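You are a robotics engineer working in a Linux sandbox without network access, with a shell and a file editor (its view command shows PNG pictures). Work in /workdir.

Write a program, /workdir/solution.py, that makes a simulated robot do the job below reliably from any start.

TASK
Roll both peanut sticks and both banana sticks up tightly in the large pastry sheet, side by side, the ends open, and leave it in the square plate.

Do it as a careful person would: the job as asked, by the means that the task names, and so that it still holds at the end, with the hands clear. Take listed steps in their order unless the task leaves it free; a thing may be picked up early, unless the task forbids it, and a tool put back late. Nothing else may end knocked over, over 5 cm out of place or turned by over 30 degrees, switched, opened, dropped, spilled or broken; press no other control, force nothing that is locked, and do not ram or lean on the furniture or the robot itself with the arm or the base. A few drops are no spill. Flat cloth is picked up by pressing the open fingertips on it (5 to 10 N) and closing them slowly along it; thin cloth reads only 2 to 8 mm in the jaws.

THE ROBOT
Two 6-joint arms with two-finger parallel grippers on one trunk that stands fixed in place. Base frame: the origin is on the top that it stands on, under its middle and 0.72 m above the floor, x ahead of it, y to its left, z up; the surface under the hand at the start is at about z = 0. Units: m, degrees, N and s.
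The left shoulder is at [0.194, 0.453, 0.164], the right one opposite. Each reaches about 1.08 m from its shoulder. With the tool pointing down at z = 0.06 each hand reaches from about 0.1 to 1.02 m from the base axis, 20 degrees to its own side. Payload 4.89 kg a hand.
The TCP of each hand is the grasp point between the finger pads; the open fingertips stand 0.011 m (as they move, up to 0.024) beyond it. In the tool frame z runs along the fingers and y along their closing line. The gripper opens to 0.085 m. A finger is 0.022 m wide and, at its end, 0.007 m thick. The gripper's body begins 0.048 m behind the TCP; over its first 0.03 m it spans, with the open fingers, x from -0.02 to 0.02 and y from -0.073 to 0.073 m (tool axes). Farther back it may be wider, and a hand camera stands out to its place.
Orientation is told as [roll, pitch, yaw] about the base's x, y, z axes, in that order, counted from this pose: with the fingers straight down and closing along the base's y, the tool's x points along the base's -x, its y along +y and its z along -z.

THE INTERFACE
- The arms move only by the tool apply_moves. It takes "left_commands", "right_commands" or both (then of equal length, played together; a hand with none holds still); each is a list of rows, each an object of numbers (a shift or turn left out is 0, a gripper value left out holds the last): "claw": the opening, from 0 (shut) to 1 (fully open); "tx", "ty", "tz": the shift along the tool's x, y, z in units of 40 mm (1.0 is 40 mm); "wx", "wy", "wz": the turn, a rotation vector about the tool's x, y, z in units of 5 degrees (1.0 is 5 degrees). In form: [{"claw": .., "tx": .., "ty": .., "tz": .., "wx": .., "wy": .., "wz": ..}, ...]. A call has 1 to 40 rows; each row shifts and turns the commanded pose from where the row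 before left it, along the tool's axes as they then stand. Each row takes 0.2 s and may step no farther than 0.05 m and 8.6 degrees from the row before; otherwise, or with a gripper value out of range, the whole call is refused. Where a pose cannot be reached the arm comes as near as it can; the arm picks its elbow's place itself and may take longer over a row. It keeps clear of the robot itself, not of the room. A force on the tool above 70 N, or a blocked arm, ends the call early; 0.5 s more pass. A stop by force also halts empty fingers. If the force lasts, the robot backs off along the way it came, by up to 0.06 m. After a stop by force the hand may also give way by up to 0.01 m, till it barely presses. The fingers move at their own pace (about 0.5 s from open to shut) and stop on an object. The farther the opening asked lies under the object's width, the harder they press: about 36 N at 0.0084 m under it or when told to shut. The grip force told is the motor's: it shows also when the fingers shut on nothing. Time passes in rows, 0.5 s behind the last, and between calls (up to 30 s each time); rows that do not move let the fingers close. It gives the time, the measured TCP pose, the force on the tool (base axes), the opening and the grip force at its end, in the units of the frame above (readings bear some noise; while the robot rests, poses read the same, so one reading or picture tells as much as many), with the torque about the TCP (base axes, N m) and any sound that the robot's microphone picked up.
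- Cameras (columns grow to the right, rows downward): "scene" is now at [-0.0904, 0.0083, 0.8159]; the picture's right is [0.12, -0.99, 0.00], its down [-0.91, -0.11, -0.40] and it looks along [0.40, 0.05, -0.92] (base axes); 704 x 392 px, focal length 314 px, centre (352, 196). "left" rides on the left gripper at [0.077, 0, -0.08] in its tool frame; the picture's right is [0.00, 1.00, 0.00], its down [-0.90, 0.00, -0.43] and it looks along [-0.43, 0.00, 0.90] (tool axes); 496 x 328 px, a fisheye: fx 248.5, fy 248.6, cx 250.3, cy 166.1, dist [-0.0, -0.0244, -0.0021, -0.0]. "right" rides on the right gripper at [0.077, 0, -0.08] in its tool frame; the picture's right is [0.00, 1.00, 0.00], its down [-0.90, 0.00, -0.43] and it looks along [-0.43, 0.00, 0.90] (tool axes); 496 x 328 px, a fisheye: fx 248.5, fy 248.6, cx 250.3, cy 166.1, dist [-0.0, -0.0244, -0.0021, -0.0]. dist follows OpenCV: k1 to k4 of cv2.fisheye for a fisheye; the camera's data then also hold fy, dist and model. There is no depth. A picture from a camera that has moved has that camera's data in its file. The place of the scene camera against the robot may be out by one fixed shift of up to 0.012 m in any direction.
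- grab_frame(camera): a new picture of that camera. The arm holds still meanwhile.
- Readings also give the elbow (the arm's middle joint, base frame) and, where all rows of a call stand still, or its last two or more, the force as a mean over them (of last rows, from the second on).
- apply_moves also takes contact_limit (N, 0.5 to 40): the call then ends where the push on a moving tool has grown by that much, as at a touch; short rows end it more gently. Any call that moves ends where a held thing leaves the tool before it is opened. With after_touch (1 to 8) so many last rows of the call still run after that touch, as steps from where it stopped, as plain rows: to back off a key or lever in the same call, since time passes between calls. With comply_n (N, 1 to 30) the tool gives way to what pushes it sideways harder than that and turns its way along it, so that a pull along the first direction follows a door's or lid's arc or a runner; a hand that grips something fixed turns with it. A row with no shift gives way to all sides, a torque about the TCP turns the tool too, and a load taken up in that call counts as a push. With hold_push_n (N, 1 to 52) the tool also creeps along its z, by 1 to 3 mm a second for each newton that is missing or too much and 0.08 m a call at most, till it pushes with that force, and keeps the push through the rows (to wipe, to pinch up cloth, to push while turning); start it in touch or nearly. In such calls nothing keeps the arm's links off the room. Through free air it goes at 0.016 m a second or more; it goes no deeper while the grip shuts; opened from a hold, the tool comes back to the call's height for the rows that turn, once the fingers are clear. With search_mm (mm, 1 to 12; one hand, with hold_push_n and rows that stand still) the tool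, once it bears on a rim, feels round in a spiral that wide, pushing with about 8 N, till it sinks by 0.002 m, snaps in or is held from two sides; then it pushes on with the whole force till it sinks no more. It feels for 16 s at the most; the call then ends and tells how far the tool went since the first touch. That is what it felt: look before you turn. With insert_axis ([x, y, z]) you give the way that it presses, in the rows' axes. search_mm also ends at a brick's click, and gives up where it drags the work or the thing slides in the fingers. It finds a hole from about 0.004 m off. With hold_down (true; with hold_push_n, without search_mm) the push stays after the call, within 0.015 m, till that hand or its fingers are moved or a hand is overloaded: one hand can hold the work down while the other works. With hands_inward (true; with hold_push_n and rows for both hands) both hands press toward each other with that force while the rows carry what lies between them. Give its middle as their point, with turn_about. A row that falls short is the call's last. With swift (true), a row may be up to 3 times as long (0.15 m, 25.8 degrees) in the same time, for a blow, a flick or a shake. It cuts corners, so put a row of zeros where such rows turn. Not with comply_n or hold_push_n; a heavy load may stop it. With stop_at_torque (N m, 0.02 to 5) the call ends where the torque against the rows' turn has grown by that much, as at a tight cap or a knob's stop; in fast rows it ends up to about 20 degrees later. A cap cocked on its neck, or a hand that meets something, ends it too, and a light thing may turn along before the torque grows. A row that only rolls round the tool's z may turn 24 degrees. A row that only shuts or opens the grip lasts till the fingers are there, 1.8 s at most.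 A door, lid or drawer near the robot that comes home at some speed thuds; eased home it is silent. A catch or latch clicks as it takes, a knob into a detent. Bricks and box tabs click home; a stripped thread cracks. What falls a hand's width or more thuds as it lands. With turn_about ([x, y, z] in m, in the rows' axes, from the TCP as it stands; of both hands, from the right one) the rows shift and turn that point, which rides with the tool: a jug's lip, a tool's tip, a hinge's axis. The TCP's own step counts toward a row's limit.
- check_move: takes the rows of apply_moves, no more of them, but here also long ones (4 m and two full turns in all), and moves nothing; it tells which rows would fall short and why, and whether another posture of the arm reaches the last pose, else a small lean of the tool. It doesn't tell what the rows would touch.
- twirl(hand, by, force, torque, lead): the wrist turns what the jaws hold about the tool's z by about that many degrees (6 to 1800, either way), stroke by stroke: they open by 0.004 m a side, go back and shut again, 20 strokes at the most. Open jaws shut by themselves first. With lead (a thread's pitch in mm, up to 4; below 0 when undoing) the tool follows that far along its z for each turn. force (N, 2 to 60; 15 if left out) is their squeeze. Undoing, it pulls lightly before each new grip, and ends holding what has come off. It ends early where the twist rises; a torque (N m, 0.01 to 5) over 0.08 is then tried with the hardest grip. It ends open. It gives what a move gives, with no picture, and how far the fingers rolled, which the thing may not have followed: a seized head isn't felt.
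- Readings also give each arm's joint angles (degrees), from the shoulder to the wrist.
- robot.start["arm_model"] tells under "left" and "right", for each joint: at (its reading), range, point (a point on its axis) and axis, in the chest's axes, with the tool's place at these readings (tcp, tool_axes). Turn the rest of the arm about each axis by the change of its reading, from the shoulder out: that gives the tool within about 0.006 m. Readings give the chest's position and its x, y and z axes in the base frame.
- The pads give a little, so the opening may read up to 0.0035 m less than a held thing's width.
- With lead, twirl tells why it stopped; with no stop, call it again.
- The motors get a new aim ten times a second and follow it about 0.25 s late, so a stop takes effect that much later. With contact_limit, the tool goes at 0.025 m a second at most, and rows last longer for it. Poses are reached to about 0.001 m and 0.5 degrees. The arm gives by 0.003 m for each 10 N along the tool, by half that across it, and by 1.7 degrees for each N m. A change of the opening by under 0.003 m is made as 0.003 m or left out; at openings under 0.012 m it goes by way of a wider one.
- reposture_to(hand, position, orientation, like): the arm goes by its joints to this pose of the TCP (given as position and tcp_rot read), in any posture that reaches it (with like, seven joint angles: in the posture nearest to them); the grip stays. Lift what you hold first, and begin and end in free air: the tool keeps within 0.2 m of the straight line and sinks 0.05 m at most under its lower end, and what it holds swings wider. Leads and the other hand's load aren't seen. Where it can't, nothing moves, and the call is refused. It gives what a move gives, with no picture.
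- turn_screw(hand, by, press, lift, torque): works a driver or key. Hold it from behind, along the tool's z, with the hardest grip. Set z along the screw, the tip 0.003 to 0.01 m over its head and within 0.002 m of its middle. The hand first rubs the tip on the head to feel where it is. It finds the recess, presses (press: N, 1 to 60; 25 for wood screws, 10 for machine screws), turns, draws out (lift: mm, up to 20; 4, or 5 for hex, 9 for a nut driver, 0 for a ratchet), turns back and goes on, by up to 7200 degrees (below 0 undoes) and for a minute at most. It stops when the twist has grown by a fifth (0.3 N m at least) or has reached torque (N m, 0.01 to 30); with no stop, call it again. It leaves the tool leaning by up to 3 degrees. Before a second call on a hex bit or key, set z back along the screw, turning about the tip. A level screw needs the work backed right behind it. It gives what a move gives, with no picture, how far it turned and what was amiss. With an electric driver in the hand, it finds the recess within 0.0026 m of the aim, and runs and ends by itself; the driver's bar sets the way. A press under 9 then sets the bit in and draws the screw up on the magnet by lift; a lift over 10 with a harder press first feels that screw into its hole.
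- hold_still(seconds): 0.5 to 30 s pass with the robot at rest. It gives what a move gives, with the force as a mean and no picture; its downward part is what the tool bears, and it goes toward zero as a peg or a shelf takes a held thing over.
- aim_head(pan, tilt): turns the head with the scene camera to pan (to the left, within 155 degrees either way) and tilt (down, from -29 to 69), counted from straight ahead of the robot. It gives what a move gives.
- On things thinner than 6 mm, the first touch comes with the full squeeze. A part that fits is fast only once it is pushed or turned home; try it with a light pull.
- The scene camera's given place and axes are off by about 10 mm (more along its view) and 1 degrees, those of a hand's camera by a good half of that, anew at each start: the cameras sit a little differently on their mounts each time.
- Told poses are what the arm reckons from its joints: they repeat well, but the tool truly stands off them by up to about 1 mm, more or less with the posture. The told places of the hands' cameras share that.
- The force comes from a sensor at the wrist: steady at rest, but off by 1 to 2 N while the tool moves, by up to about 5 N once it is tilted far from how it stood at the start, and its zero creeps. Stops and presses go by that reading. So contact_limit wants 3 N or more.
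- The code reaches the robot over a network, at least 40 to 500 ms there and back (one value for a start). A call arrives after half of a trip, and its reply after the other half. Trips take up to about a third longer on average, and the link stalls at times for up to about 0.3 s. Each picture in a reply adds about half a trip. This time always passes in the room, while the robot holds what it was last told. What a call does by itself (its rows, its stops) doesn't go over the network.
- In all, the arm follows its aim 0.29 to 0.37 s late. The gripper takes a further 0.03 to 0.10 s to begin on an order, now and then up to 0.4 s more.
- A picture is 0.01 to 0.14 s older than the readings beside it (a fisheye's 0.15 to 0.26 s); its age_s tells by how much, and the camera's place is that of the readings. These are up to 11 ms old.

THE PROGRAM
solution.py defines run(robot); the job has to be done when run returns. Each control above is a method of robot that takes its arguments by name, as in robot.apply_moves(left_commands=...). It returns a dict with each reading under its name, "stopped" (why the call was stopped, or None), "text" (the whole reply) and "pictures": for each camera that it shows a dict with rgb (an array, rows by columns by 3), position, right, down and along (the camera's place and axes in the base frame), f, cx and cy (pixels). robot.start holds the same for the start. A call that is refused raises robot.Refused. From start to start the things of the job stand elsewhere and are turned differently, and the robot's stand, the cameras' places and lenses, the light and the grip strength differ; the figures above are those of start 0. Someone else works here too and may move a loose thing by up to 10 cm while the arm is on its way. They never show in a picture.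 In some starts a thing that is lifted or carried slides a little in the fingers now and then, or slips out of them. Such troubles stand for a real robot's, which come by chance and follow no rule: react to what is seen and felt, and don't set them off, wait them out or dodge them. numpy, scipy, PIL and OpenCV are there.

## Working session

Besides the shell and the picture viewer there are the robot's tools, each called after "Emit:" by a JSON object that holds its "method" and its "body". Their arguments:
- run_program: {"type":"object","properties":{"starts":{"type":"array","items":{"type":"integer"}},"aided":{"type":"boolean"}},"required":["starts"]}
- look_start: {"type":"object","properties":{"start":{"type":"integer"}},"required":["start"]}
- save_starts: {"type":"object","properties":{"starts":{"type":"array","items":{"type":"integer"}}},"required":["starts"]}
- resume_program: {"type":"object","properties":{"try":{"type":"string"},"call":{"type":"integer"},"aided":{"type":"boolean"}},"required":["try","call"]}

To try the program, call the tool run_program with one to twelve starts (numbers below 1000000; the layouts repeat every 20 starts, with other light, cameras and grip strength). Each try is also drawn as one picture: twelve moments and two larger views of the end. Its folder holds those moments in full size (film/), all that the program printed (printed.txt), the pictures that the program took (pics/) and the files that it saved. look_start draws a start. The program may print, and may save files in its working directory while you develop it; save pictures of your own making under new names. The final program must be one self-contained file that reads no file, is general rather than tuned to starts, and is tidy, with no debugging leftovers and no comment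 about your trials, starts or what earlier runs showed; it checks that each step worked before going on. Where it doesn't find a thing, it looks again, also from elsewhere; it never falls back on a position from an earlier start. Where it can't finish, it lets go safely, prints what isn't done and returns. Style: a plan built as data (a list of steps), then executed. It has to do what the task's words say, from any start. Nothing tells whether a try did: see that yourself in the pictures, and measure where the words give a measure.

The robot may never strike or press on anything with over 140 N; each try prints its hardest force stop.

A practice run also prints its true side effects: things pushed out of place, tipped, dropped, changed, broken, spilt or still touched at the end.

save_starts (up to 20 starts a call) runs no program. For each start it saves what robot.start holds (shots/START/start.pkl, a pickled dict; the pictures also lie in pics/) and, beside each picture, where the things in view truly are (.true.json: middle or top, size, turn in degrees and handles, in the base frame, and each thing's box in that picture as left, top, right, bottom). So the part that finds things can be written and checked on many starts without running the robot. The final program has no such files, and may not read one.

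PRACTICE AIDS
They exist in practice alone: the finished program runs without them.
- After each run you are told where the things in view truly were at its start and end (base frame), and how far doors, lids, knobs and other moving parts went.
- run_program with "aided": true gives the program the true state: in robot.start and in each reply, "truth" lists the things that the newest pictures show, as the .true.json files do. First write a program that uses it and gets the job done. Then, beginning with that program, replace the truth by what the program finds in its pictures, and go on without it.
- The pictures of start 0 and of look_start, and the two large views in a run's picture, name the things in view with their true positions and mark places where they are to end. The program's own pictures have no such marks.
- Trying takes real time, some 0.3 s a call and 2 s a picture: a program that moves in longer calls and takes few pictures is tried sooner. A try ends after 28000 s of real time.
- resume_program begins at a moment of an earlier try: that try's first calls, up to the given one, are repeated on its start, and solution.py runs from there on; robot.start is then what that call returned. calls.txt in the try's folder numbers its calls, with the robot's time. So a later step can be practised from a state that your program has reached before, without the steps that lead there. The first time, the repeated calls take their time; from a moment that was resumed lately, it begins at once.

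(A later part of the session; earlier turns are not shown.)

```bash
mkdir -p /workdir/dev && cd /workdir/dev && cat > lib.py <<'EOF'
import time, json, pickle
import numpy as np
import cv2
from scipy.spatial.transform import Rotation as Rot

R0 = np.diag([-1.0, 1.0, -1.0])
UP = np.array([0, 0, 1.0])

def rpy(r=0, p=0, y=0):
    return Rot.from_euler('xyz', [r, p, y], degrees=True).as_matrix() @ R0

def rot(axis, deg):
    a = np.asarray(axis, float)
    return Rot.from_rotvec(a / np.linalg.norm(a) * np.radians(deg)).as_matrix()

def unit(v):
    v = np.asarray(v, float)
    return v / np.linalg.norm(v)

class Bot:
    def __init__(s, robot):
        s.r = robot
        s.last = robot.start
        s.cmd = {}
        s.truth = {}
        for h in ('left', 'right'):
            s.sync(h)
        s.n = 0
    def pose(s, h):
        return np.array(s.last[h + '_position'], float), rpy(*s.last[h + '_tcp_rot'])
    def sync(s, h):
        s.cmd[h] = s.pose(h)
    def rows(s, h, way, start=None):
        """way: list of dicts p,R,w,step,deg,n"""
        p0, Ra = start or s.cmd[h]
        out = []
        for w in way:
            p1 = np.array(w.get('p', p0), float); Rb = w.get('R', Ra)
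            rv = Rot.from_matrix(Ra.T @ Rb).as_rotvec()
            n = w.get('n') or max(1, int(np.ceil(max(np.linalg.norm(p1 - p0) / w.get('step', 0.04), np.degrees(np.linalg.norm(rv)) / w.get('deg', 8.0)) - 1e-6)))
            Rc = Ra
            for i in range(n):
                t = Rc.T @ (p1 - p0) / n / 0.04
                a = np.degrees(rv) / n / 5
                row = dict(tx=t[0], ty=t[1], tz=t[2], wx=a[0], wy=a[1], wz=a[2])
                if 'w' in w:
                    ww = w['w']
                    if 'w0' in w: ww = w['w0'] + (w['w'] - w['w0']) * (i + 1) / n
                    row['claw'] = min(1.0, max(0.0, ww / 0.085))
                out.append({k: float(v) for k, v in row.items()})
                Rc = Rc @ Rot.from_rotvec(rv / n).as_matrix()
            p0, Ra = p1, Rb
        return out, (p0, Ra)
    def go(s, h, way, tag='', **kw):
        if isinstance(way, dict): way = [way]
        rows, end = s.rows(h, way)
        t0 = time.time()
        for i in range(0, len(rows), 40):
            s.last = s.r.apply_moves(**{h + '_commands': rows[i:i + 40]}, **kw)
            s.n += 1
            if s.last['stopped']: break
        if s.last['stopped'] or kw.get('hold_push_n') or kw.get('comply_n'): s.sync(h)
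        else: s.cmd[h] = end
        p, R = s.pose(h)
        L = s.last
        print(f"[{s.n}] {tag} {h} rows={len(rows)} t={L['time_s']} real={time.time()-t0:.1f} p={np.round(p,4)} err={np.round((p-end[0])*1000,1)} rot={L[h+'_tcp_rot']} F={L[h+'_contact_force']} w={L[h+'_width']} gf={L[h+'_finger_force']} stop={L['stopped']} pics={list(L.get('pictures',{}) or {})}", flush=True)
        return s.last
    def go2(s, wl, wr, tag='', **kw):
        rl, el = s.rows('left', wl); rr, er = s.rows('right', wr)
        n = max(len(rl), len(rr))
        rl += [{'tx': 0.0}] * (n - len(rl)); rr += [{'tx': 0.0}] * (n - len(rr))
        t0 = time.time()
        for i in range(0, n, 40):
            s.last = s.r.apply_moves(left_commands=rl[i:i + 40], right_commands=rr[i:i + 40], **kw)
            s.n += 1
            if s.last['stopped']: break
        L = s.last
        for h, e in (('left', el), ('right', er)):
            if s.last['stopped'] or kw.get('hold_push_n'): s.sync(h)
            else: s.cmd[h] = e
            p, R = s.pose(h)
            print(f"[{s.n}] {tag} {h} rows={n} t={L['time_s']} real={time.time()-t0:.1f} p={np.round(p,4)} err={np.round((p-e[0])*1000,1)} rot={L[h+'_tcp_rot']} F={L[h+'_contact_force']} w={L[h+'_width']} gf={L[h+'_finger_force']} stop={L['stopped']}", flush=True)
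        return s.last
    def check(s, h, way, start=None):
        rows, end = s.rows(h, [dict(w, n=1) for w in way])
        r = s.r.check_move(**{h + '_commands': rows}); s.n += 1
        return r
    def pic(s, cam, name=None):
        t0 = time.time()
        r = s.r.grab_frame(camera=cam); s.n += 1
        p = r['pictures'][cam]
        s.seen = r.get('truth')
        if name:
            cv2.imwrite(name + '.png', p['rgb'][:, :, ::-1])
            pickle.dump((p, s.seen), open(name + '.pkl', 'wb'))
        print(f'[{s.n}] pic', cam, name, f'real={time.time()-t0:.1f}', flush=True)
        return p

def things(truth, name):
    if isinstance(truth, dict): truth = truth.get('things', truth)
    return [t for t in truth if t['name'].endswith(name)]

def show(truth):
    if not truth: return
    for t in things(truth, 'stick') + things(truth, 'sheet'):
        print('    ', {k: v for k, v in t.items() if k not in ('box', 'size')})
EOF
cat > e1.py <<'EOF'
def run(robot):
    b = Bot(robot)
    T = robot.start['truth']
    print(type(T), [m for m in dir(robot) if not m.startswith('_')])
    sh = things(T, 'sheet')[0]; c = np.array(sh['centre'])
    st = sorted(things(T, 'stick'), key=lambda t: t['centre'][1])
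    for h in ('right', 'left'):
        for t in (st[0], st[3]):
            for yaw in (0, 180 if h == 'right' else -179):
                p = np.array(t['centre'])
                r = b.check(h, [dict(p=p + [0, 0, 0.2], R=rpy(0, 0, yaw / 2)), dict(R=rpy(0, 0, yaw)), dict(p=p + [0, 0, 0.01])])
                print(h, t['centre'], yaw, r['text'])
    print({k: v for k, v in r.items() if k != 'text'})
    r = b.go('right', dict(p=c + [0.03, 0, 0.12], R=rpy()))
    print(r['text']); print(r.keys())
    b.pic('right', 'a0')
    b.go('right', dict(p=c + [0.07, 0, 0.05], R=rpy()))
    b.pic('right', 'a1')
    b.go('right', [dict(p=c + [0.03, -0.03, 0.12], R=rpy(0, 0, 90)), dict(p=c + [0.0, -0.09, 0.04], R=rpy(35, 0, 0) @ R0.T @ rpy(0, 0, 90))])
    b.pic('right', 'a2')
    b.pic('scene', 'a3')
    b.go('right', [dict(p=c + [0.0, 0, 0.1], R=rpy(0, 0, 90), w=0.04), dict(p=c + [0.0, 0, 0.04])])
    r = b.go('right', [dict(p=c + [0.0, 0, 0.0], step=0.003)], contact_limit=4)
    print(r['text'])
    b.go('right', [dict(n=3)])
    b.pic('right', 'a4')
    b.go('right', [dict(n=5)], hold_push_n=7)
    b.go('right', [dict(n=10, w0=0.04, w=0.0)], hold_push_n=7)
    b.pic('right', 'a5'); show(b.seen)
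    b.go('right', [dict(p=c + [0, 0, 0.06], step=0.01)])
    b.pic('right', 'a6'); b.pic('scene', 'a7'); show(b.seen)
    b.go('right', [dict(p=c + [0, 0, 0.03], step=0.01), dict(w=0.05, n=3), dict(p=c + [0, 0, 0.1], step=0.02)])
    b.pic('right', 'a8'); show(b.seen)
EOF
cat > mk.sh <<'EOF'
#!/bin/bash
cd /workdir/dev && cat lib.py "$@" > ../solution.py && python3 -m py_compile ../solution.py && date
EOF
chmod +x mk.sh; ./mk.sh e1.py
```

```text
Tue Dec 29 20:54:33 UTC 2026
```

Emit:
{"method": "run_program", "body": {"starts": [1], "aided": true}}

```text
start 1: the program ran to its end; ended at 38 s after 27 calls; force stops 0; side effects: none; picture: runs/002_start1/film.png
truly, at the start (base frame, m): plate top [0.48, -0.151, 0.004], turned 90.0 degrees; large pastry sheet middle [0.267, 0.051, 0.008], its own corners [[0.166, 0.111, 0.008], [0.17, -0.014, 0.008], [0.368, -0.009, 0.008], [0.364, 0.116, 0.008]], 100% lying open; peanut stick middle [0.243, 0.344, 0.012], turned 0.0 degrees; peanut stick middle [0.243, 0.303, 0.012], turned 0.0 degrees; banana stick middle [0.243, 0.262, 0.012], turned 0.0 degrees; banana stick middle [0.243, 0.221, 0.012], turned 0.0 degrees; wide bowl middle [0.462, 0.073, 0.041], turned 90.0 degrees; pastry wrapper middle [0.462, 0.064, 0.01], its own corners [[0.491, 0.054, 0.012], [0.475, 0.09, 0.008], [0.436, 0.077, 0.006], [0.453, 0.034, 0.01]], 100% lying open; pastry wrapper middle [0.466, 0.053, 0.009], its own corners [[0.494, 0.036, 0.015], [0.487, 0.075, 0.008], [0.439, 0.069, 0.005], [0.443, 0.031, 0.01]], 100% lying open; pastry wrapper middle [0.469, 0.066, 0.01], its own corners [[0.505, 0.062, 0.014], [0.477, 0.097, 0.006], [0.435, 0.071, 0.006], [0.457, 0.034, 0.01]], 100% lying open; pastry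 wrapper middle [0.475, 0.049, 0.008], its own corners [[0.499, 0.033, 0.019], [0.501, 0.071, 0.006], [0.445, 0.065, 0.005], [0.454, 0.028, 0.01]], 100% lying open; pastry wrapper middle [0.483, 0.06, 0.011], its own corners [[0.51, 0.041, 0.022], [0.496, 0.085, 0.009], [0.455, 0.077, 0.008], [0.466, 0.039, 0.01]], 100% lying open; pastry wrapper middle [0.48, 0.066, 0.009], its own corners [[0.514, 0.048, 0.023], [0.493, 0.091, 0.008], [0.448, 0.084, 0.006], [0.462, 0.042, 0.008]], 100% lying open; pastry wrapper middle [0.484, 0.073, 0.008], its own corners [[0.517, 0.057, 0.022], [0.499, 0.096, 0.011], [0.452, 0.088, 0.006], [0.464, 0.049, 0.008]], 100% lying open; pastry wrapper middle [0.481, 0.077, 0.007], its own corners [[0.516, 0.066, 0.02], [0.495, 0.106, 0.012], [0.445, 0.085, 0.005], [0.463, 0.05, 0.008]], 100% lying open; pastry wrapper middle [0.498, 0.088, 0.01], its own corners [[0.517, 0.068, 0.02], [0.508, 0.111, 0.027], [0.481, 0.107, 0.004], [0.481, 0.062, 0.004]], 93% lying open
truly, at the end (base frame, m): plate top [0.48, -0.151, 0.004], turned 90.0 degrees; large pastry sheet middle [0.268, 0.05, 0.013], its own corners [[0.198, 0.112, 0.008], [0.197, -0.013, 0.008], [0.337, -0.012, 0.008], [0.336, 0.113, 0.008]], 72% lying open; peanut stick middle [0.243, 0.344, 0.012], turned 0.0 degrees; peanut stick middle [0.243, 0.303, 0.012], turned 0.0 degrees; banana stick middle [0.243, 0.262, 0.012], turned 0.0 degrees; banana stick middle [0.243, 0.221, 0.012], turned 0.0 degrees; rolling board middle [0.267, 0.051, 0.004], turned -89.0 degrees; wide bowl middle [0.462, 0.073, 0.041], turned 90.0 degrees; pastry wrapper middle [0.469, 0.066, 0.01], its own corners [[0.505, 0.062, 0.014], [0.477, 0.097, 0.006], [0.435, 0.071, 0.006], [0.457, 0.034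, 0.01]], 100% lying open; pastry wrapper middle [0.48, 0.066, 0.009], its own corners [[0.514, 0.048, 0.023], [0.493, 0.091, 0.008], [0.448, 0.084, 0.006], [0.462, 0.042, 0.008]], 100% lying open; pastry wrapper middle [0.483, 0.06, 0.011], its own corners [[0.51, 0.041, 0.022], [0.496, 0.085, 0.009], [0.455, 0.077, 0.008], [0.466, 0.039, 0.01]], 100% lying open; pastry wrapper middle [0.481, 0.077, 0.007], its own corners [[0.516, 0.066, 0.02], [0.495, 0.106, 0.012], [0.445, 0.085, 0.005], [0.463, 0.05, 0.008]], 100% lying open; pastry wrapper middle [0.484, 0.073, 0.008], its own corners [[0.517, 0.057, 0.022], [0.499, 0.096, 0.011], [0.452, 0.088, 0.006], [0.464, 0.049, 0.008]], 100% lying open; pastry wrapper middle [0.498, 0.088, 0.01], its own corners [[0.517, 0.068, 0.02], [0.508, 0.111, 0.027], [0.481, 0.107, 0.004], [0.481, 0.062, 0.004]], 93% lying open; filling tray middle [0.243, 0.282, 0.006], turned -90.0 degrees; ribbed bowl middle [0.47, 0.229, 0.041], turned 90.0 degrees
e': 'banana stick', 'centre': [0.243, 0.262, 0.012], 'yaw': 0.0, 'tilt': 0, 'foot_top_z': [0.004, 0.02]}
     {'name': 'banana stick', 'centre': [0.243, 0.221, 0.012], 'yaw': 0.0, 'tilt': 0, 'foot_top_z': [0.004, 0.02]}
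     {'name': 'large pastry sheet', 'centre': [0.267, 0.051, 0.01], 'corners': [[0.185, 0.112, 0.008], [0.187, -0.013, 0.008], [0.349, -0.009, 0.008], [0.346, 0.116, 0.008]], 'top_z': 0.026, 'own_corners': [[0.185, 0.112, 0.008], [0.187, -0.013, 0.008], [0.349, -0.009, 0.008], [0.346, 0.116, 0.008]], 'lies_open': 0.85}
[23]  right rows=4 t=32.6 real=21.4 p=[0.2672 0.0503 0.0652] err=[ 0.2 -0.7 -2.8] rot=[-0.1, -0.1, 90.1] F=[0.3, 0.3, -0.2] w=0.0017 gf=38.9 stop=None pics=[]
[24] pic right a6 real=4.3
[25] pic scene a7 real=5.6
     {'name': 'peanut stick', 'centre': [0.243, 0.344, 0.012], 'yaw': 0.0, 'tilt': 0, 'foot_top_z': [0.004, 0.02]}
     {'name': 'peanut stick', 'centre': [0.243, 0.303, 0.012], 'yaw': 0.0, 'tilt': 0, 'foot_top_z': [0.004, 0.02]}
     {'name': 'banana stick', 'centre': [0.243, 0.262, 0.012], 'yaw': 0.0, 'tilt': 0, 'foot_top_z': [0.004, 0.02]}
     {'name': 'banana stick', 'centre': [0.243, 0.221, 0.012], 'yaw': 0.0, 'tilt': 0, 'foot_top_z': [0.004, 0.02]}
     {'name': 'large pastry sheet', 'centre': [0.267, 0.05, 0.023], 'corners': [[0.198, 0.112, 0.008], [0.197, -0.013, 0.008], [0.337, -0.012, 0.008], [0.336, 0.113, 0.008]], 'top_z': 0.059, 'own_corners': [[0.198, 0.112, 0.008], [0.197, -0.013, 0.008], [0.337, -0.012, 0.008], [0.336, 0.113, 0.008]], 'lies_open': 0.72}
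[26]  right rows=10 t=37.5 real=25.1 p=[0.2671 0.0502 0.1055] err=[ 0.1 -0.8 -2.5] rot=[0.0, 0.0, 90.1] F=[0.1, -0.1, -0.1] w=0.0499 gf=0.1 stop=None pics=[]
[27] pic right a8 real=1.1
     {'name': 'peanut stick', 'centre': [0.243, 0.344, 0.012], 'yaw': 0.0, 'tilt': 0, 'foot_top_z': [0.004, 0.02]}
     {'name': 'peanut stick', 'centre': [0.243, 0.303, 0.012], 'yaw': 0.0, 'tilt': 0, 'foot_top_z': [0.004, 0.02]}
     {'name': 'banana stick', 'centre': [0.243, 0.262, 0.012], 'yaw': 0.0, 'tilt': 0, 'foot_top_z': [0.004, 0.02]}
     {'name': 'banana stick', 'centre': [0.243, 0.221, 0.012], 'yaw': 0.0, 'tilt': 0, 'foot_top_z': [0.004, 0.02]}
     {'name': 'large pastry sheet', 'centre': [0.268, 0.05, 0.013], 'corners': [[0.198, 0.112, 0.008], [0.197, -0.013, 0.008], [0.337, -0.012, 0.008], [0.336, 0.113, 0.008]], 'top_z': 0.04, 'own_corners': [[0.198, 0.112, 0.008], [0.197, -0.013, 0.008], [0.337, -0.012, 0.008], [0.336, 0.113, 0.008]], 'lies_open': 0.72}
```

```bash
cd /workdir/runs/002_start1 && ls -R . | head -60 && cut -c1-420 printed.txt | grep -v stick\',; cat calls.txt | cut -c1-200
```

```text
.:
a0.pkl
a0.png
a1.pkl
a1.png
a2.pkl
a2.png
a3.pkl
a3.png
a4.pkl
a4.png
a5.pkl
a5.png
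a6.pkl
a6.png
a7.pkl
a7.png
a8.pkl
a8.png
calls.txt
film
film.png
pics
printed.txt
solution.py

./film:
00_0s.png
01_6s.png
02_6s.png
03_14s.png
04_15s.png
05_15s.png
06_20s.png
07_20s.png
08_30s.png
09_34s.png
10_34s.png
11_38s.png

./pics:
000_left.json
000_left.png
000_right.json
000_right.png
000_scene.json
000_scene.png
011_right.json
011_right.png
013_right.json
013_right.png
016_right.json
016_right.png
017_scene.json
017_scene.png
022_right.json
022_right.png
026_right.json
026_right.png
028_right.json
<class 'list'> ['Refused', 'start']
right [0.243, 0.221, 0.012] 0 every row is in reach
right [0.243, 0.221, 0.012] 180 every row is in reach
right [0.243, 0.344, 0.012] 0 right hand would fall short: row 1, 2, 3 (row 1: the arm would meet the other arm; short by 0.074 m and 0.0 degrees; no clear posture reaches the last pose from here)
right [0.243, 0.344, 0.012] 180 right hand would fall short: row 1, 2, 3 (row 1: the arm would meet the other arm; short by 0.071 m and 17.0 degrees; no clear posture reaches the last pose from here)
left [0.243, 0.221, 0.012] 0 every row is in reach
left [0.243, 0.221, 0.012] -179 every row is in reach
left [0.243, 0.344, 0.012] 0 left hand would fall short: row 1, 2, 3 (row 1: the arm would meet the robot's body; short by 0.107 m and 0.0 degrees; no clear posture reaches the last pose from here; it does with the tool turned by [0.0, 15.0, 0.0] degrees about the base axes)
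left [0.243, 0.344, 0.012] -179 left hand would fall short: row 1, 2, 3 (row 1: the arm would meet the robot's body; short by 0.107 m and 17.0 degrees; another posture of the arm reaches the last pose)
{'stopped': None, 'left hand would fall short': "row 1, 2, 3 (row 1: the arm would meet the robot's body; short by 0.107 m and 17.0 degrees; another posture of the arm reaches the last pose)", 'truth': [{'name': 'plate', 'top': [0.48, -0.151, 0.004], 'size': [0.137, 0.137], 'yaw': 90.0}, {'name': 'large pastry sheet', 'centre': [0.267, 0.051, 0.008], 'corners': [[0.166, 0.111, 0.008], [0.17, -0.014, 0.008], [0.368, -
[9]  right rows=6 t=6.0 real=2.0 p=[0.2969 0.0513 0.1276] err=[-0.1  0.3 -0.4] rot=[-0.1, -0.1, 0.0] F=[0.0, 0.2, 0.7] w=0.0853 gf=0.2 stop=None pics=[]
time_s: 6.0
left_position: [0.3466, 0.9155, 0.214]
left_tcp_rot: [0.0, 0.0, 0.0]
left_contact_force: [0.4, -0.1, -0.1]
left_torque: [0.02, 0.06, 0.0]
left_width: 0.0853
left_finger_force: 0.1
left_joint angles: [-73.5, 11.5, 0.0, 97.0, 108.5, 90.0, -73.5]
left_elbow: [0.0911, 0.499, 0.58]
right_position: [0.2969, 0.0513, 0.1276]
right_tcp_rot: [-0.1, -0.1, 0.0]
right_contact_force: [0.0, 0.2, 0.7]
right_torque: [-0.03, 0.01, 0.01]
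right_width: 0.0853
right_finger_force: 0.2
right_joint angles: [48.7, 10.9, 0.0, 111.7, 122.6, 90.1, 48.6]
right_elbow: [0.1078, -0.3551, 0.581]
right joints allow a turn about the tool's z of: [120.0, -220.0]
chest position: [0.0001, 0.0, 0.1641]
chest axes: [[1.0, 0.0, 0.0], [0.0, 1.0, 0.0], [0.0, 0.0, 1.0]]
head pan, tilt: [12.4, 63.8]
dict_keys(['stopped', 'text', 'time_s', 'left_position', 'left_tcp_rot', 'left_contact_force', 'left_torque', 'left_width', 'left_finger_force', 'left_joint angles', 'left_elbow', 'right_position', 'right_tcp_rot', 'right_contact_force', 'right_torque', 'right_width', 'right_finger_force', 'right_joint angles', 'right_elbow', "right joints allow a turn about the tool's z of", 'chest position', 'chest axes', 'head pan
[10] pic right a0 real=1.5
[11]  right rows=3 t=8.3 real=1.6 p=[0.337  0.0514 0.0583] err=[0.  0.4 0.3] rot=[-0.1, 0.0, 0.0] F=[-0.3, 0.2, 0.0] w=0.0853 gf=0.0 stop=None pics=[]
[12] pic right a1 real=1.4
[13]  right rows=17 t=13.6 real=4.2 p=[ 0.2669 -0.0391  0.0477] err=[-0.1 -0.1 -0.3] rot=[-0.4, -34.9, 90.4] F=[-0.3, -0.6, -0.7] w=0.0853 gf=0.1 stop=None pics=[]
[14] pic right a2 real=1.5
[15] pic scene a3 real=1.2
[16]  right rows=7 t=17.7 real=2.6 p=[0.2673 0.0515 0.0477] err=[ 0.3  0.5 -0.3] rot=[-0.1, 0.1, 90.1] F=[0.2, 0.4, 0.6] w=0.04 gf=0.0 stop=None pics=[]
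[17]  right rows=14 t=20.2 real=9.9 p=[0.2676 0.0514 0.0315] err=[ 0.6  0.4 23.5] rot=[-0.1, 0.1, 90.1] F=[-0.2, -0.3, 1.7] w=0.04 gf=0.2 stop=stopped in row 8 (right hand): the force on the tool changed by as much as was asked; the commanded pose now lies on the row's line, as far along as the tool got pics=[]
time_s: 20.2
left_position: [0.3466, 0.9155, 0.214]
left_tcp_rot: [0.0, 0.0, 0.0]
left_contact_force: [-0.1, 0.0, 0.5]
left_torque: [0.0, -0.03, 0.0]
left_width: 0.0853
left_finger_force: 0.1
left_joint angles: [-73.5, 11.5, 0.0, 97.0, 108.5, 90.0, -73.5]
left_elbow: [0.091, 0.499, 0.5801]
right_position: [0.2676, 0.0514, 0.0315]
right_tcp_rot: [-0.1, 0.1, 90.1]
right_contact_force: [-0.2, -0.3, 1.7]
right_torque: [0.01, 0.01, 0.01]
right_width: 0.04
right_finger_force: 0.2
right_joint angles: [51.2, 18.8, 0.0, 119.5, 138.3, 90.1, -38.9]
right_elbow: [0.14, -0.3091, 0.5661]
right joints allow a turn about the tool's z of: [210.0, -130.0]
chest position: [0.0001, 0.0, 0.1641]
chest axes: [[1.0, 0.0, 0.0], [0.0, 1.0, 0.0], [0.0, 0.0, 1.0]]
head pan, tilt: [12.4, 63.8]
stopped in row 8 (right hand): the force on the tool changed by as much as was asked; the commanded pose now lies on the row's line, as far along as the tool got
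[18]  right rows=3 t=21.9 real=14.5 p=[0.2677 0.0514 0.0315] err=[0.1 0.  0. ] rot=[-0.1, 0.1, 90.1] F=[0.1, -0.2, 1.1] w=0.04 gf=0.2 stop=None pics=[]
[19] pic right a4 real=6.1
[20]  right rows=5 t=24.9 real=21.1 p=[0.2677 0.0514 0.0314] err=[ 0.1  0.  -0.1] rot=[0.0, 0.1, 90.1] F=[-1.3, -2.0, 8.0] w=0.04 gf=1.1 stop=None pics=[]
[21]  right rows=10 t=30.0 real=49.9 p=[0.2672 0.0518 0.0328] err=[-0.5  0.4  1.4] rot=[-0.1, -0.3, 90.2] F=[-1.4, 1.2, 7.7] w=0.0017 gf=38.9 stop=None pics=[]
[22] pic right a5 real=6.3
     {'name': 'large pastry sheet', 'centre': [0.267, 0.051, 0.01], 'corners': [[0.185, 0.112, 0.008], [0.187, -0.013, 0.008], [0.349, -0.009, 0.008], [0.346, 0.116, 0.008]], 'top_z': 0.026, 'own_corners': [[0.185, 0.112, 0.008], [0.187, -0.013, 0.008], [0.349, -0.009, 0.008], [0.346, 0.116, 0.008]], 'lies_open': 0.85}
[23]  right rows=4 t=32.6 real=21.4 p=[0.2672 0.0503 0.0652] err=[ 0.2 -0.7 -2.8] rot=[-0.1, -0.1, 90.1] F=[0.3, 0.3, -0.2] w=0.0017 gf=38.9 stop=None pics=[]
[24] pic right a6 real=4.3
[25] pic scene a7 real=5.6
     {'name': 'large pastry sheet', 'centre': [0.267, 0.05, 0.023], 'corners': [[0.198, 0.112, 0.008], [0.197, -0.013, 0.008], [0.337, -0.012, 0.008], [0.336, 0.113, 0.008]], 'top_z': 0.059, 'own_corners': [[0.198, 0.112, 0.008], [0.197, -0.013, 0.008], [0.337, -0.012, 0.008], [0.336, 0.113, 0.008]], 'lies_open': 0.72}
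[26]  right rows=10 t=37.5 real=25.1 p=[0.2671 0.0502 0.1055] err=[ 0.1 -0.8 -2.5] rot=[0.0, 0.0, 90.1] F=[0.1, -0.1, -0.1] w=0.0499 gf=0.1 stop=None pics=[]
[27] pic right a8 real=1.1
     {'name': 'large pastry sheet', 'centre': [0.268, 0.05, 0.013], 'corners': [[0.198, 0.112, 0.008], [0.197, -0.013, 0.008], [0.337, -0.012, 0.008], [0.336, 0.113, 0.008]], 'top_z': 0.04, 'own_corners': [[0.198, 0.112, 0.008], [0.197, -0.013, 0.008], [0.337, -0.012, 0.008], [0.336, 0.113, 0.008]], 'lies_open': 0.72}
1 0.2 s check_move
2 0.8 s check_move
3 1.2 s check_move
4 1.8 s check_move
5 2.3 s check_move
6 2.8 s check_move
7 3.2 s check_move
8 3.6 s check_move
9 6.0 s apply_moves
10 6.4 s grab_frame
11 8.3 s apply_moves
12 8.9 s grab_frame
13 13.6 s apply_moves
14 14.1 s grab_frame
15 14.7 s grab_frame
16 17.7 s apply_moves
17 20.2 s apply_moves
18 21.9 s apply_moves
19 22.5 s grab_frame
20 24.9 s apply_moves
21 30.0 s apply_moves
22 30.5 s grab_frame
23 32.6 s apply_moves
24 33.0 s grab_frame
25 33.8 s grab_frame
26 37.5 s apply_moves
27 38.0 s grab_frame
```

View /workdir/runs/002_start1/film.png

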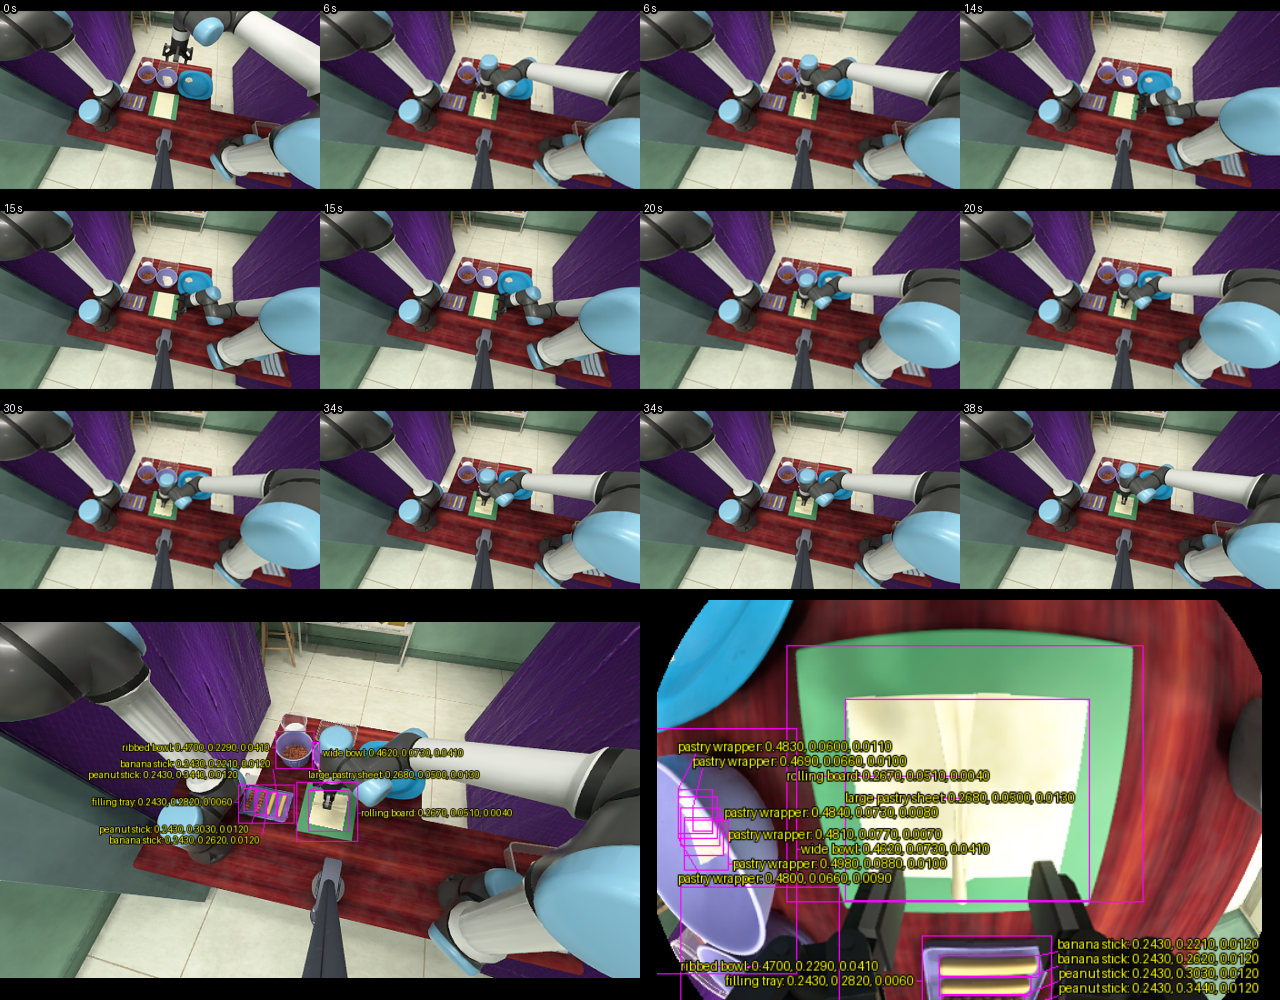

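```bash
cd /workdir && cat > dev/sheet.py <<'EOF'
import sys, glob, cv2, numpy as np, os
# usage: sheet.py out cols scale files...
out, cols, sc = sys.argv[1], int(sys.argv[2]), float(sys.argv[3])
ims=[]
for f in sys.argv[4:]:
    im=cv2.imread(f)
    if im is None: continue
    if im.shape[1]!=496: im=cv2.resize(im,(496,328)) if im.shape[1]!=704 else im[32:360,104:600].copy()
    im=cv2.resize(im,None,fx=sc,fy=sc,interpolation=cv2.INTER_CUBIC)
    cv2.putText(im,os.path.basename(f)[:-4],(4,16),0,0.55,(0,255,255),2)
    ims.append(im)
while len(ims)%cols: ims.append(ims[0]*0)
cv2.imwrite(out,np.vstack([np.hstack(ims[i:i+cols]) for i in range(0,len(ims),cols)]))
EOF
python3 dev/sheet.py view/s.png 3 1.0 runs/002_start1/a?.png; python3 -c "
import pickle
p,t=pickle.load(open('runs/002_start1/a8.pkl','rb'))
for x in t:
    if 'wrapper' not in x['name']: print(x)
"
```

```text
{'name': 'plate', 'top': [0.48, -0.151, 0.004], 'size': [0.137, 0.137], 'yaw': 90.0}
{'name': 'large pastry sheet', 'centre': [0.268, 0.05, 0.013], 'corners': [[0.198, 0.112, 0.008], [0.197, -0.013, 0.008], [0.337, -0.012, 0.008], [0.336, 0.113, 0.008]], 'top_z': 0.04, 'own_corners': [[0.198, 0.112, 0.008], [0.197, -0.013, 0.008], [0.337, -0.012, 0.008], [0.336, 0.113, 0.008]], 'lies_open': 0.72}
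{'name': 'peanut stick', 'centre': [0.243, 0.344, 0.012], 'size': [0.095, 0.016, 0.016], 'yaw': 0.0, 'tilt': 0, 'foot_top_z': [0.004, 0.02]}
{'name': 'peanut stick', 'centre': [0.243, 0.303, 0.012], 'size': [0.095, 0.016, 0.016], 'yaw': 0.0, 'tilt': 0, 'foot_top_z': [0.004, 0.02]}
{'name': 'banana stick', 'centre': [0.243, 0.262, 0.012], 'size': [0.095, 0.016, 0.016], 'yaw': 0.0, 'tilt': 0, 'foot_top_z': [0.004, 0.02]}
{'name': 'banana stick', 'centre': [0.243, 0.221, 0.012], 'size': [0.095, 0.016, 0.016], 'yaw': 0.0, 'tilt': 0, 'foot_top_z': [0.004, 0.02]}
{'name': 'rolling board', 'centre': [0.267, 0.051, 0.004], 'size': [0.2, 0.204, 0.008], 'yaw': -89.0, 'tilt': 0, 'foot_top_z': [0.0, 0.008]}
{'name': 'wide bowl', 'centre': [0.462, 0.073, 0.041], 'size': [0.158, 0.158, 0.082], 'yaw': 90.0, 'tilt': 0, 'foot_top_z': [0.0, 0.082]}
{'name': 'filling tray', 'centre': [0.243, 0.282, 0.006], 'size': [0.18, 0.122, 0.012], 'yaw': -90.0, 'tilt': 0, 'foot_top_z': [0.0, 0.012]}
{'name': 'ribbed bowl', 'centre': [0.47, 0.229, 0.041], 'size': [0.141, 0.141, 0.083], 'yaw': 90.0, 'tilt': 0, 'foot_top_z': [0.0, 0.083]}
```

View /workdir/view/s.png

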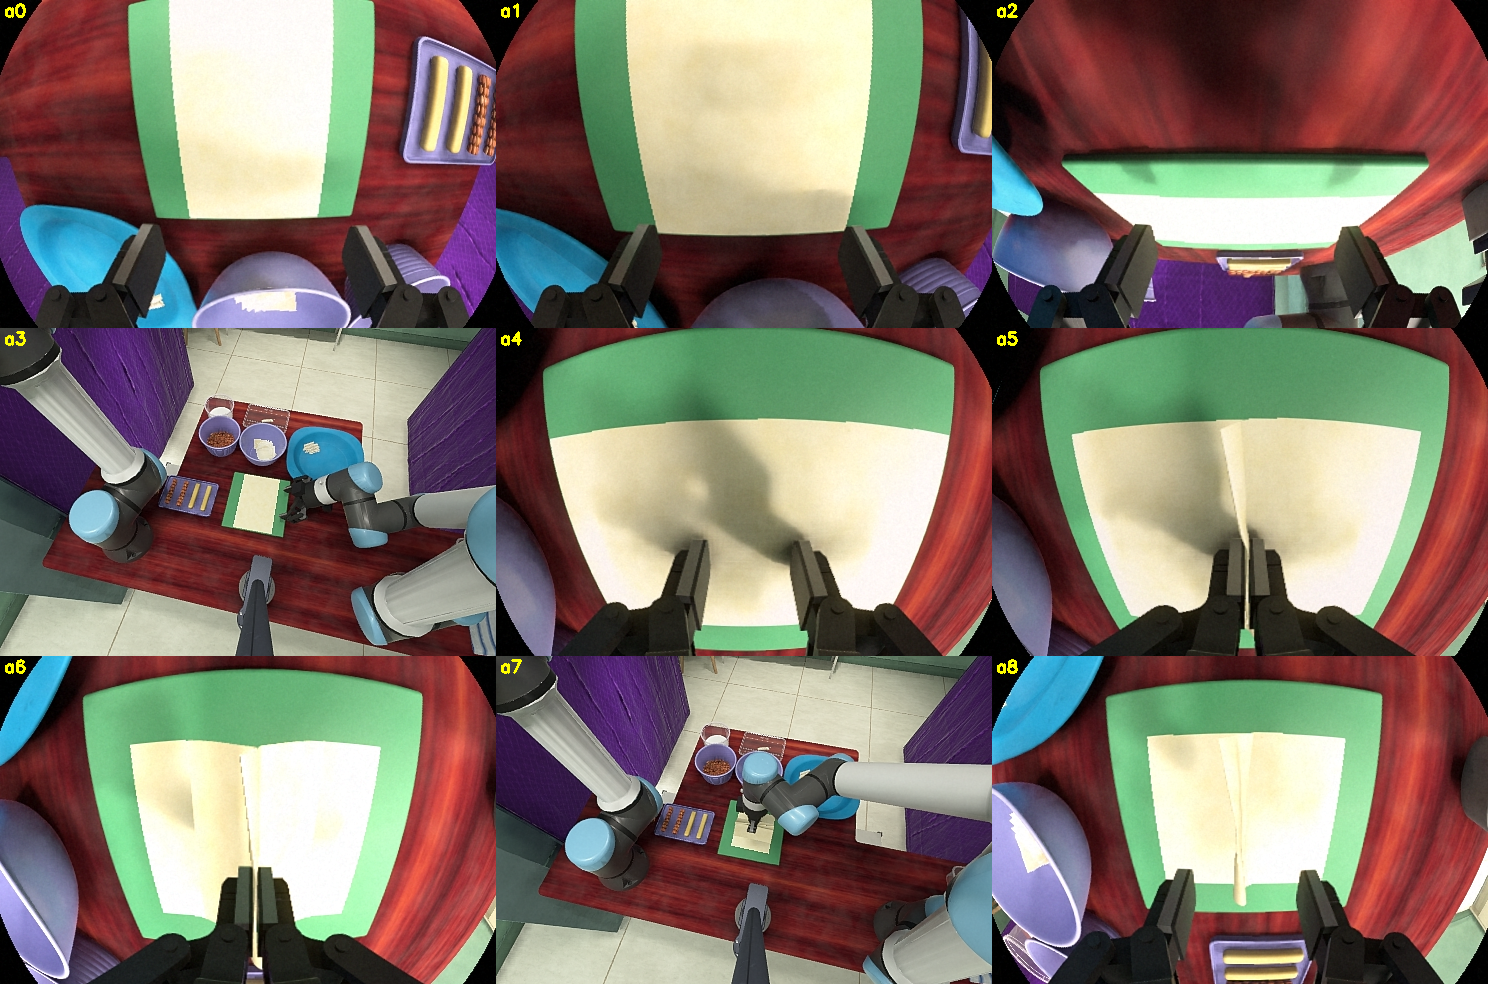

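```bash
cd /workdir/dev && cat >> lib.py <<'EOF'

def ext(w):
    return np.sqrt(0.0571 ** 2 - (w / 2 - 0.005) ** 2) - 0.0325

def tip(p, R, w, **kw):
    """waypoint with the middle between the fingertips' ends at p"""
    return dict(p=np.asarray(p, float) - R[:, 2] * ext(w), R=R, w=w, **kw)

def shut(p, R, w0, w1, n):
    return [tip(p, R, w0 + (w1 - w0) * (i + 1) / n, n=1) for i in range(n)]
EOF
cat > e2.py <<'EOF'
def run(robot):
    b = Bot(robot)
    T = robot.start['truth']
    sh = things(T, 'sheet')[0]; c = np.array(sh['centre'])
    st = sorted(things(T, 'stick'), key=lambda t: t['centre'][1])
    yaw = 0.9
    Rs = rpy(0, 0, 90 + yaw)
    u = np.array([np.cos(np.radians(yaw)), np.sin(np.radians(yaw)), 0])
    # park the left arm with its shoulder away from the tray
    print(b.check('left', [dict(p=[0.3, 0.7, 0.3]), dict(p=[0.0, 0.8, 0.3])])['text'])
    for k, pair in enumerate((st[:2], st[2:])):
        m = np.mean([t['centre'] for t in pair], 0); m[2] = 0.0065
        R = rpy(0, 0, pair[0]['yaw'])
        print(b.check('right', [tip(m + [0, 0, 0.08], R, 0.066), tip(m, R, 0.066)])['text'])
        if k == 0:
            b.go('left', [dict(p=[0.45, 0.62, 0.3])])
            print(b.check('right', [tip(m + [0, 0.082, 0.08], R, 0.066), tip(m + [0, 0.082, 0], R, 0.066)])['text'])
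        b.go('right', [tip(m + [0, 0, 0.12], R, 0.066), tip(m + [0, 0, 0.03], R, 0.066)], 'over')
        b.pic('right', f'p{k}a')
        b.go('right', [tip(m, R, 0.066, step=0.01)] + shut(m, R, 0.066, 0.036, 6), 'gather')
        b.pic('right', f'p{k}b'); show(b.seen)
        for w in (0.033, 0.030):
            b.go('right', [tip(m, R, w, n=2)], 'grip')
        b.go('right', [tip(m + [0, 0, 0.04], R, w, step=0.015)], 'lift')
        b.pic('right', f'p{k}c'); show(b.seen)
        q = c + u * (-0.035 + 0.043 * k); q[2] = 0.0085 + 0.0025 + 0.001
        b.go('right', [tip(q + [0, 0, 0.03], Rs, w)], 'carry')
        b.pic('right', f'p{k}d'); show(b.seen)
        b.go('right', [tip(q, Rs, w, step=0.01), tip(q, Rs, 0.036, n=3), tip(q + [0, 0, 0.05], Rs, 0.036, step=0.015)], 'place')
        b.pic('right', f'p{k}e'); show(b.seen)
    # side view with the left camera
    Rl = rot([1, 0, 0], -50) @ rpy(0, 0, -90)
    way = [dict(p=c + [0, 0.3, 0.2], R=rpy(0, 0, -90)), dict(p=c + [0, 0.13, 0.06], R=Rl)]
    print(b.check('left', way)['text'])
    b.go('right', [tip(c + [0, -0.05, 0.08], Rs, 0.04)])
    b.go('left', way)
    b.pic('left', 'side'); show(b.seen)
    b.pic('scene', 'scene')
EOF
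./mk.sh e2.py
```

```text
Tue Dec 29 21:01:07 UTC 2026
```

Emit:
{"method": "run_program", "body": {"starts": [3], "aided": true}}

```text
start 3: the program ran to its end; ended at 40 s after 34 calls; force stops 0; side effects: none; picture: runs/003_start3/film.png
truly, at the start (base frame, m): plate top [0.48, -0.201, 0.004], turned 90.0 degrees; large pastry sheet middle [0.25, 0.001, 0.008], its own corners [[0.15, 0.062, 0.008], [0.152, -0.063, 0.008], [0.35, -0.06, 0.008], [0.348, 0.065, 0.008]], 100% lying open; peanut stick middle [0.235, 0.275, 0.012], turned 3.0 degrees; peanut stick middle [0.237, 0.234, 0.012], turned 3.0 degrees; banana stick middle [0.24, 0.193, 0.012], turned 3.0 degrees; banana stick middle [0.242, 0.152, 0.012], turned 3.0 degrees; wide bowl middle [0.462, 0.023, 0.041], turned 90.0 degrees; peanut roll middle [0.538, -0.141, 0.011], turned 126.0 degrees; pastry wrapper middle [0.483, 0.01, 0.011], its own corners [[0.51, -0.009, 0.022], [0.496, 0.035, 0.009], [0.455, 0.027, 0.008], [0.466, -0.011, 0.01]], 100% lying open; peanut roll middle [0.53, -0.147, 0.009], turned 123.0 degrees; pastry wrapper middle [0.475, -0.001, 0.008], its own corners [[0.499, -0.017, 0.019], [0.501, 0.021, 0.006], [0.445, 0.015, 0.005], [0.454, -0.022, 0.01]], 100% lying open; pastry wrapper middle [0.48, 0.016, 0.009], its own corners [[0.514, -0.002, 0.023], [0.493, 0.041, 0.008], [0.448, 0.034, 0.006], [0.462, -0.008, 0.008]], 100% lying open; peanut roll middle [0.521, -0.154, 0.009], turned 123.0 degrees; pastry wrapper middle [0.498, 0.038, 0.01], its own corners [[0.517, 0.018, 0.02], [0.508, 0.061, 0.027], [0.481, 0.057, 0.004], [0.481, 0.012, 0.004]], 93% lying open; pastry wrapper middle [0.484, 0.023, 0.008], its own corners [[0.517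, 0.007, 0.022], [0.499, 0.046, 0.011], [0.452, 0.038, 0.006], [0.464, -0.001, 0.008]], 100% lying open; peanut roll middle [0.619, 0.031, 0.009], turned 106.0 degrees
truly, at the end (base frame, m): plate top [0.48, -0.201, 0.004], turned 90.0 degrees; large pastry sheet middle [0.25, 0.001, 0.008], its own corners [[0.15, 0.062, 0.008], [0.152, -0.063, 0.008], [0.35, -0.06, 0.008], [0.348, 0.065, 0.008]], 100% lying open; peanut stick middle [0.235, 0.274, 0.012], turned 3.0 degrees; peanut stick middle [0.238, 0.233, 0.012], turned 3.0 degrees; banana stick middle [0.207, 0.001, 0.017], turned 91.0 degrees; banana stick middle [0.223, 0.001, 0.017], turned 91.0 degrees; filling tray middle [0.239, 0.213, 0.006], turned -87.0 degrees; rolling board middle [0.25, 0.001, 0.004], turned -89.0 degrees; wide bowl middle [0.462, 0.023, 0.041], turned 90.0 degrees; pastry wrapper middle [0.466, 0.003, 0.009], its own corners [[0.494, -0.014, 0.015], [0.487, 0.025, 0.008], [0.439, 0.019, 0.005], [0.443, -0.019, 0.01]], 100% lying open; pastry wrapper middle [0.462, 0.014, 0.01], its own corners [[0.491, 0.004, 0.012], [0.475, 0.04, 0.008], [0.436, 0.027, 0.006], [0.453, -0.016, 0.01]], 100% lying open; pastry wrapper middle [0.462, 0.018, 0.009], its own corners [[0.487, 0.001, 0.011], [0.484, 0.044, 0.006], [0.439, 0.032, 0.006], [0.437, -0.007, 0.006]], 100% lying open; pastry wrapper middle [0.469, 0.016, 0.01], its own corners [[0.505, 0.012, 0.014], [0.477, 0.047, 0.006], [0.435, 0.021, 0.006], [0.457, -0.016, 0.01]], 100% lying open; pastry wrapper middle [0.483, 0.01, 0.011], its own corners [[0.51, -0.009, 0.022], [0.496, 0.035, 0.009], [0.455, 0.027, 0.008], [0.466, -0.011, 0.01]], 100% lying open; pastry wrapper middle [0.48, 0.016, 0.009], its own corners [[0.514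, -0.002, 0.023], [0.493, 0.041, 0.008], [0.448, 0.034, 0.006], [0.462, -0.008, 0.008]], 100% lying open; square plate middle [0.48, -0.201, 0.018], turned 90.0 degrees
, -0.063, 0.008], [0.35, -0.06, 0.008], [0.348, 0.065, 0.008]], 'top_z': 0.008, 'own_corners': [[0.15, 0.062, 0.008], [0.152, -0.063, 0.008], [0.35, -0.06, 0.008], [0.348, 0.065, 0.008]], 'lies_open': 1.0}
[28] place right rows=10 t=33.7 real=3.5 p=[ 0.3568 -0.0375  0.1578] err=[ 98.8 -38.6  72.7] rot=[-0.2, 0.0, 115.9] F=[0.8, 0.6, -0.1] w=0.0359 gf=0.1 stop=None pics=[]
[29] pic right p1e real=0.8
     {'name': 'peanut stick', 'centre': [0.235, 0.274, 0.012], 'yaw': 3.0, 'tilt': 0, 'foot_top_z': [0.004, 0.02]}
     {'name': 'peanut stick', 'centre': [0.238, 0.233, 0.012], 'yaw': 3.0, 'tilt': 0, 'foot_top_z': [0.004, 0.02]}
     {'name': 'banana stick', 'centre': [0.207, 0.001, 0.017], 'yaw': 91.0, 'tilt': 0, 'foot_top_z': [0.009, 0.025]}
     {'name': 'banana stick', 'centre': [0.223, 0.001, 0.017], 'yaw': 91.0, 'tilt': 0, 'foot_top_z': [0.009, 0.025]}
     {'name': 'large pastry sheet', 'centre': [0.25, 0.001, 0.008], 'corners': [[0.15, 0.062, 0.008], [0.152, -0.063, 0.008], [0.35, -0.06, 0.008], [0.348, 0.065, 0.008]], 'top_z': 0.008, 'own_corners': [[0.15, 0.062, 0.008], [0.152, -0.063, 0.008], [0.35, -0.06, 0.008], [0.348, 0.065, 0.008]], 'lies_open': 1.0}
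left hand would fall short: row 2 (row 2: the arm would meet the robot's body; short by 0.05 m and 11.0 degrees; another posture of the arm reaches the last pose)
[31]  right rows=2 t=35.1 real=1.0 p=[ 0.3709 -0.0869  0.1833] err=[120.9 -37.9  72.7] rot=[-0.2, -0.1, 115.8] F=[1.0, 0.6, 0.2] w=0.04 gf=0.1 stop=None pics=[]
[32]  left rows=19 t=39.4 real=4.3 p=[0.2494 0.1689 0.099 ] err=[-0.6 37.9 31. ] rot=[-0.2, -38.6, -90.0] F=[0.1, -1.3, 0.9] w=0.0851 gf=0.0 stop=None pics=[]
[33] pic left side real=1.2
     {'name': 'peanut stick', 'centre': [0.235, 0.274, 0.012], 'yaw': 3.0, 'tilt': 0, 'foot_top_z': [0.004, 0.02]}
     {'name': 'peanut stick', 'centre': [0.238, 0.233, 0.012], 'yaw': 3.0, 'tilt': 0, 'foot_top_z': [0.004, 0.02]}
     {'name': 'banana stick', 'centre': [0.207, 0.001, 0.017], 'yaw': 91.0, 'tilt': 0, 'foot_top_z': [0.009, 0.025]}
     {'name': 'banana stick', 'centre': [0.223, 0.001, 0.017], 'yaw': 91.0, 'tilt': 0, 'foot_top_z': [0.009, 0.025]}
     {'name': 'large pastry sheet', 'centre': [0.25, 0.001, 0.008], 'corners': [[0.15, 0.062, 0.008], [0.152, -0.063, 0.008], [0.35, -0.06, 0.008], [0.348, 0.065, 0.008]], 'top_z': 0.008, 'own_corners': [[0.15, 0.062, 0.008], [0.152, -0.063, 0.008], [0.35, -0.06, 0.008], [0.348, 0.065, 0.008]], 'lies_open': 1.0}
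[34] pic scene scene real=0.7
```

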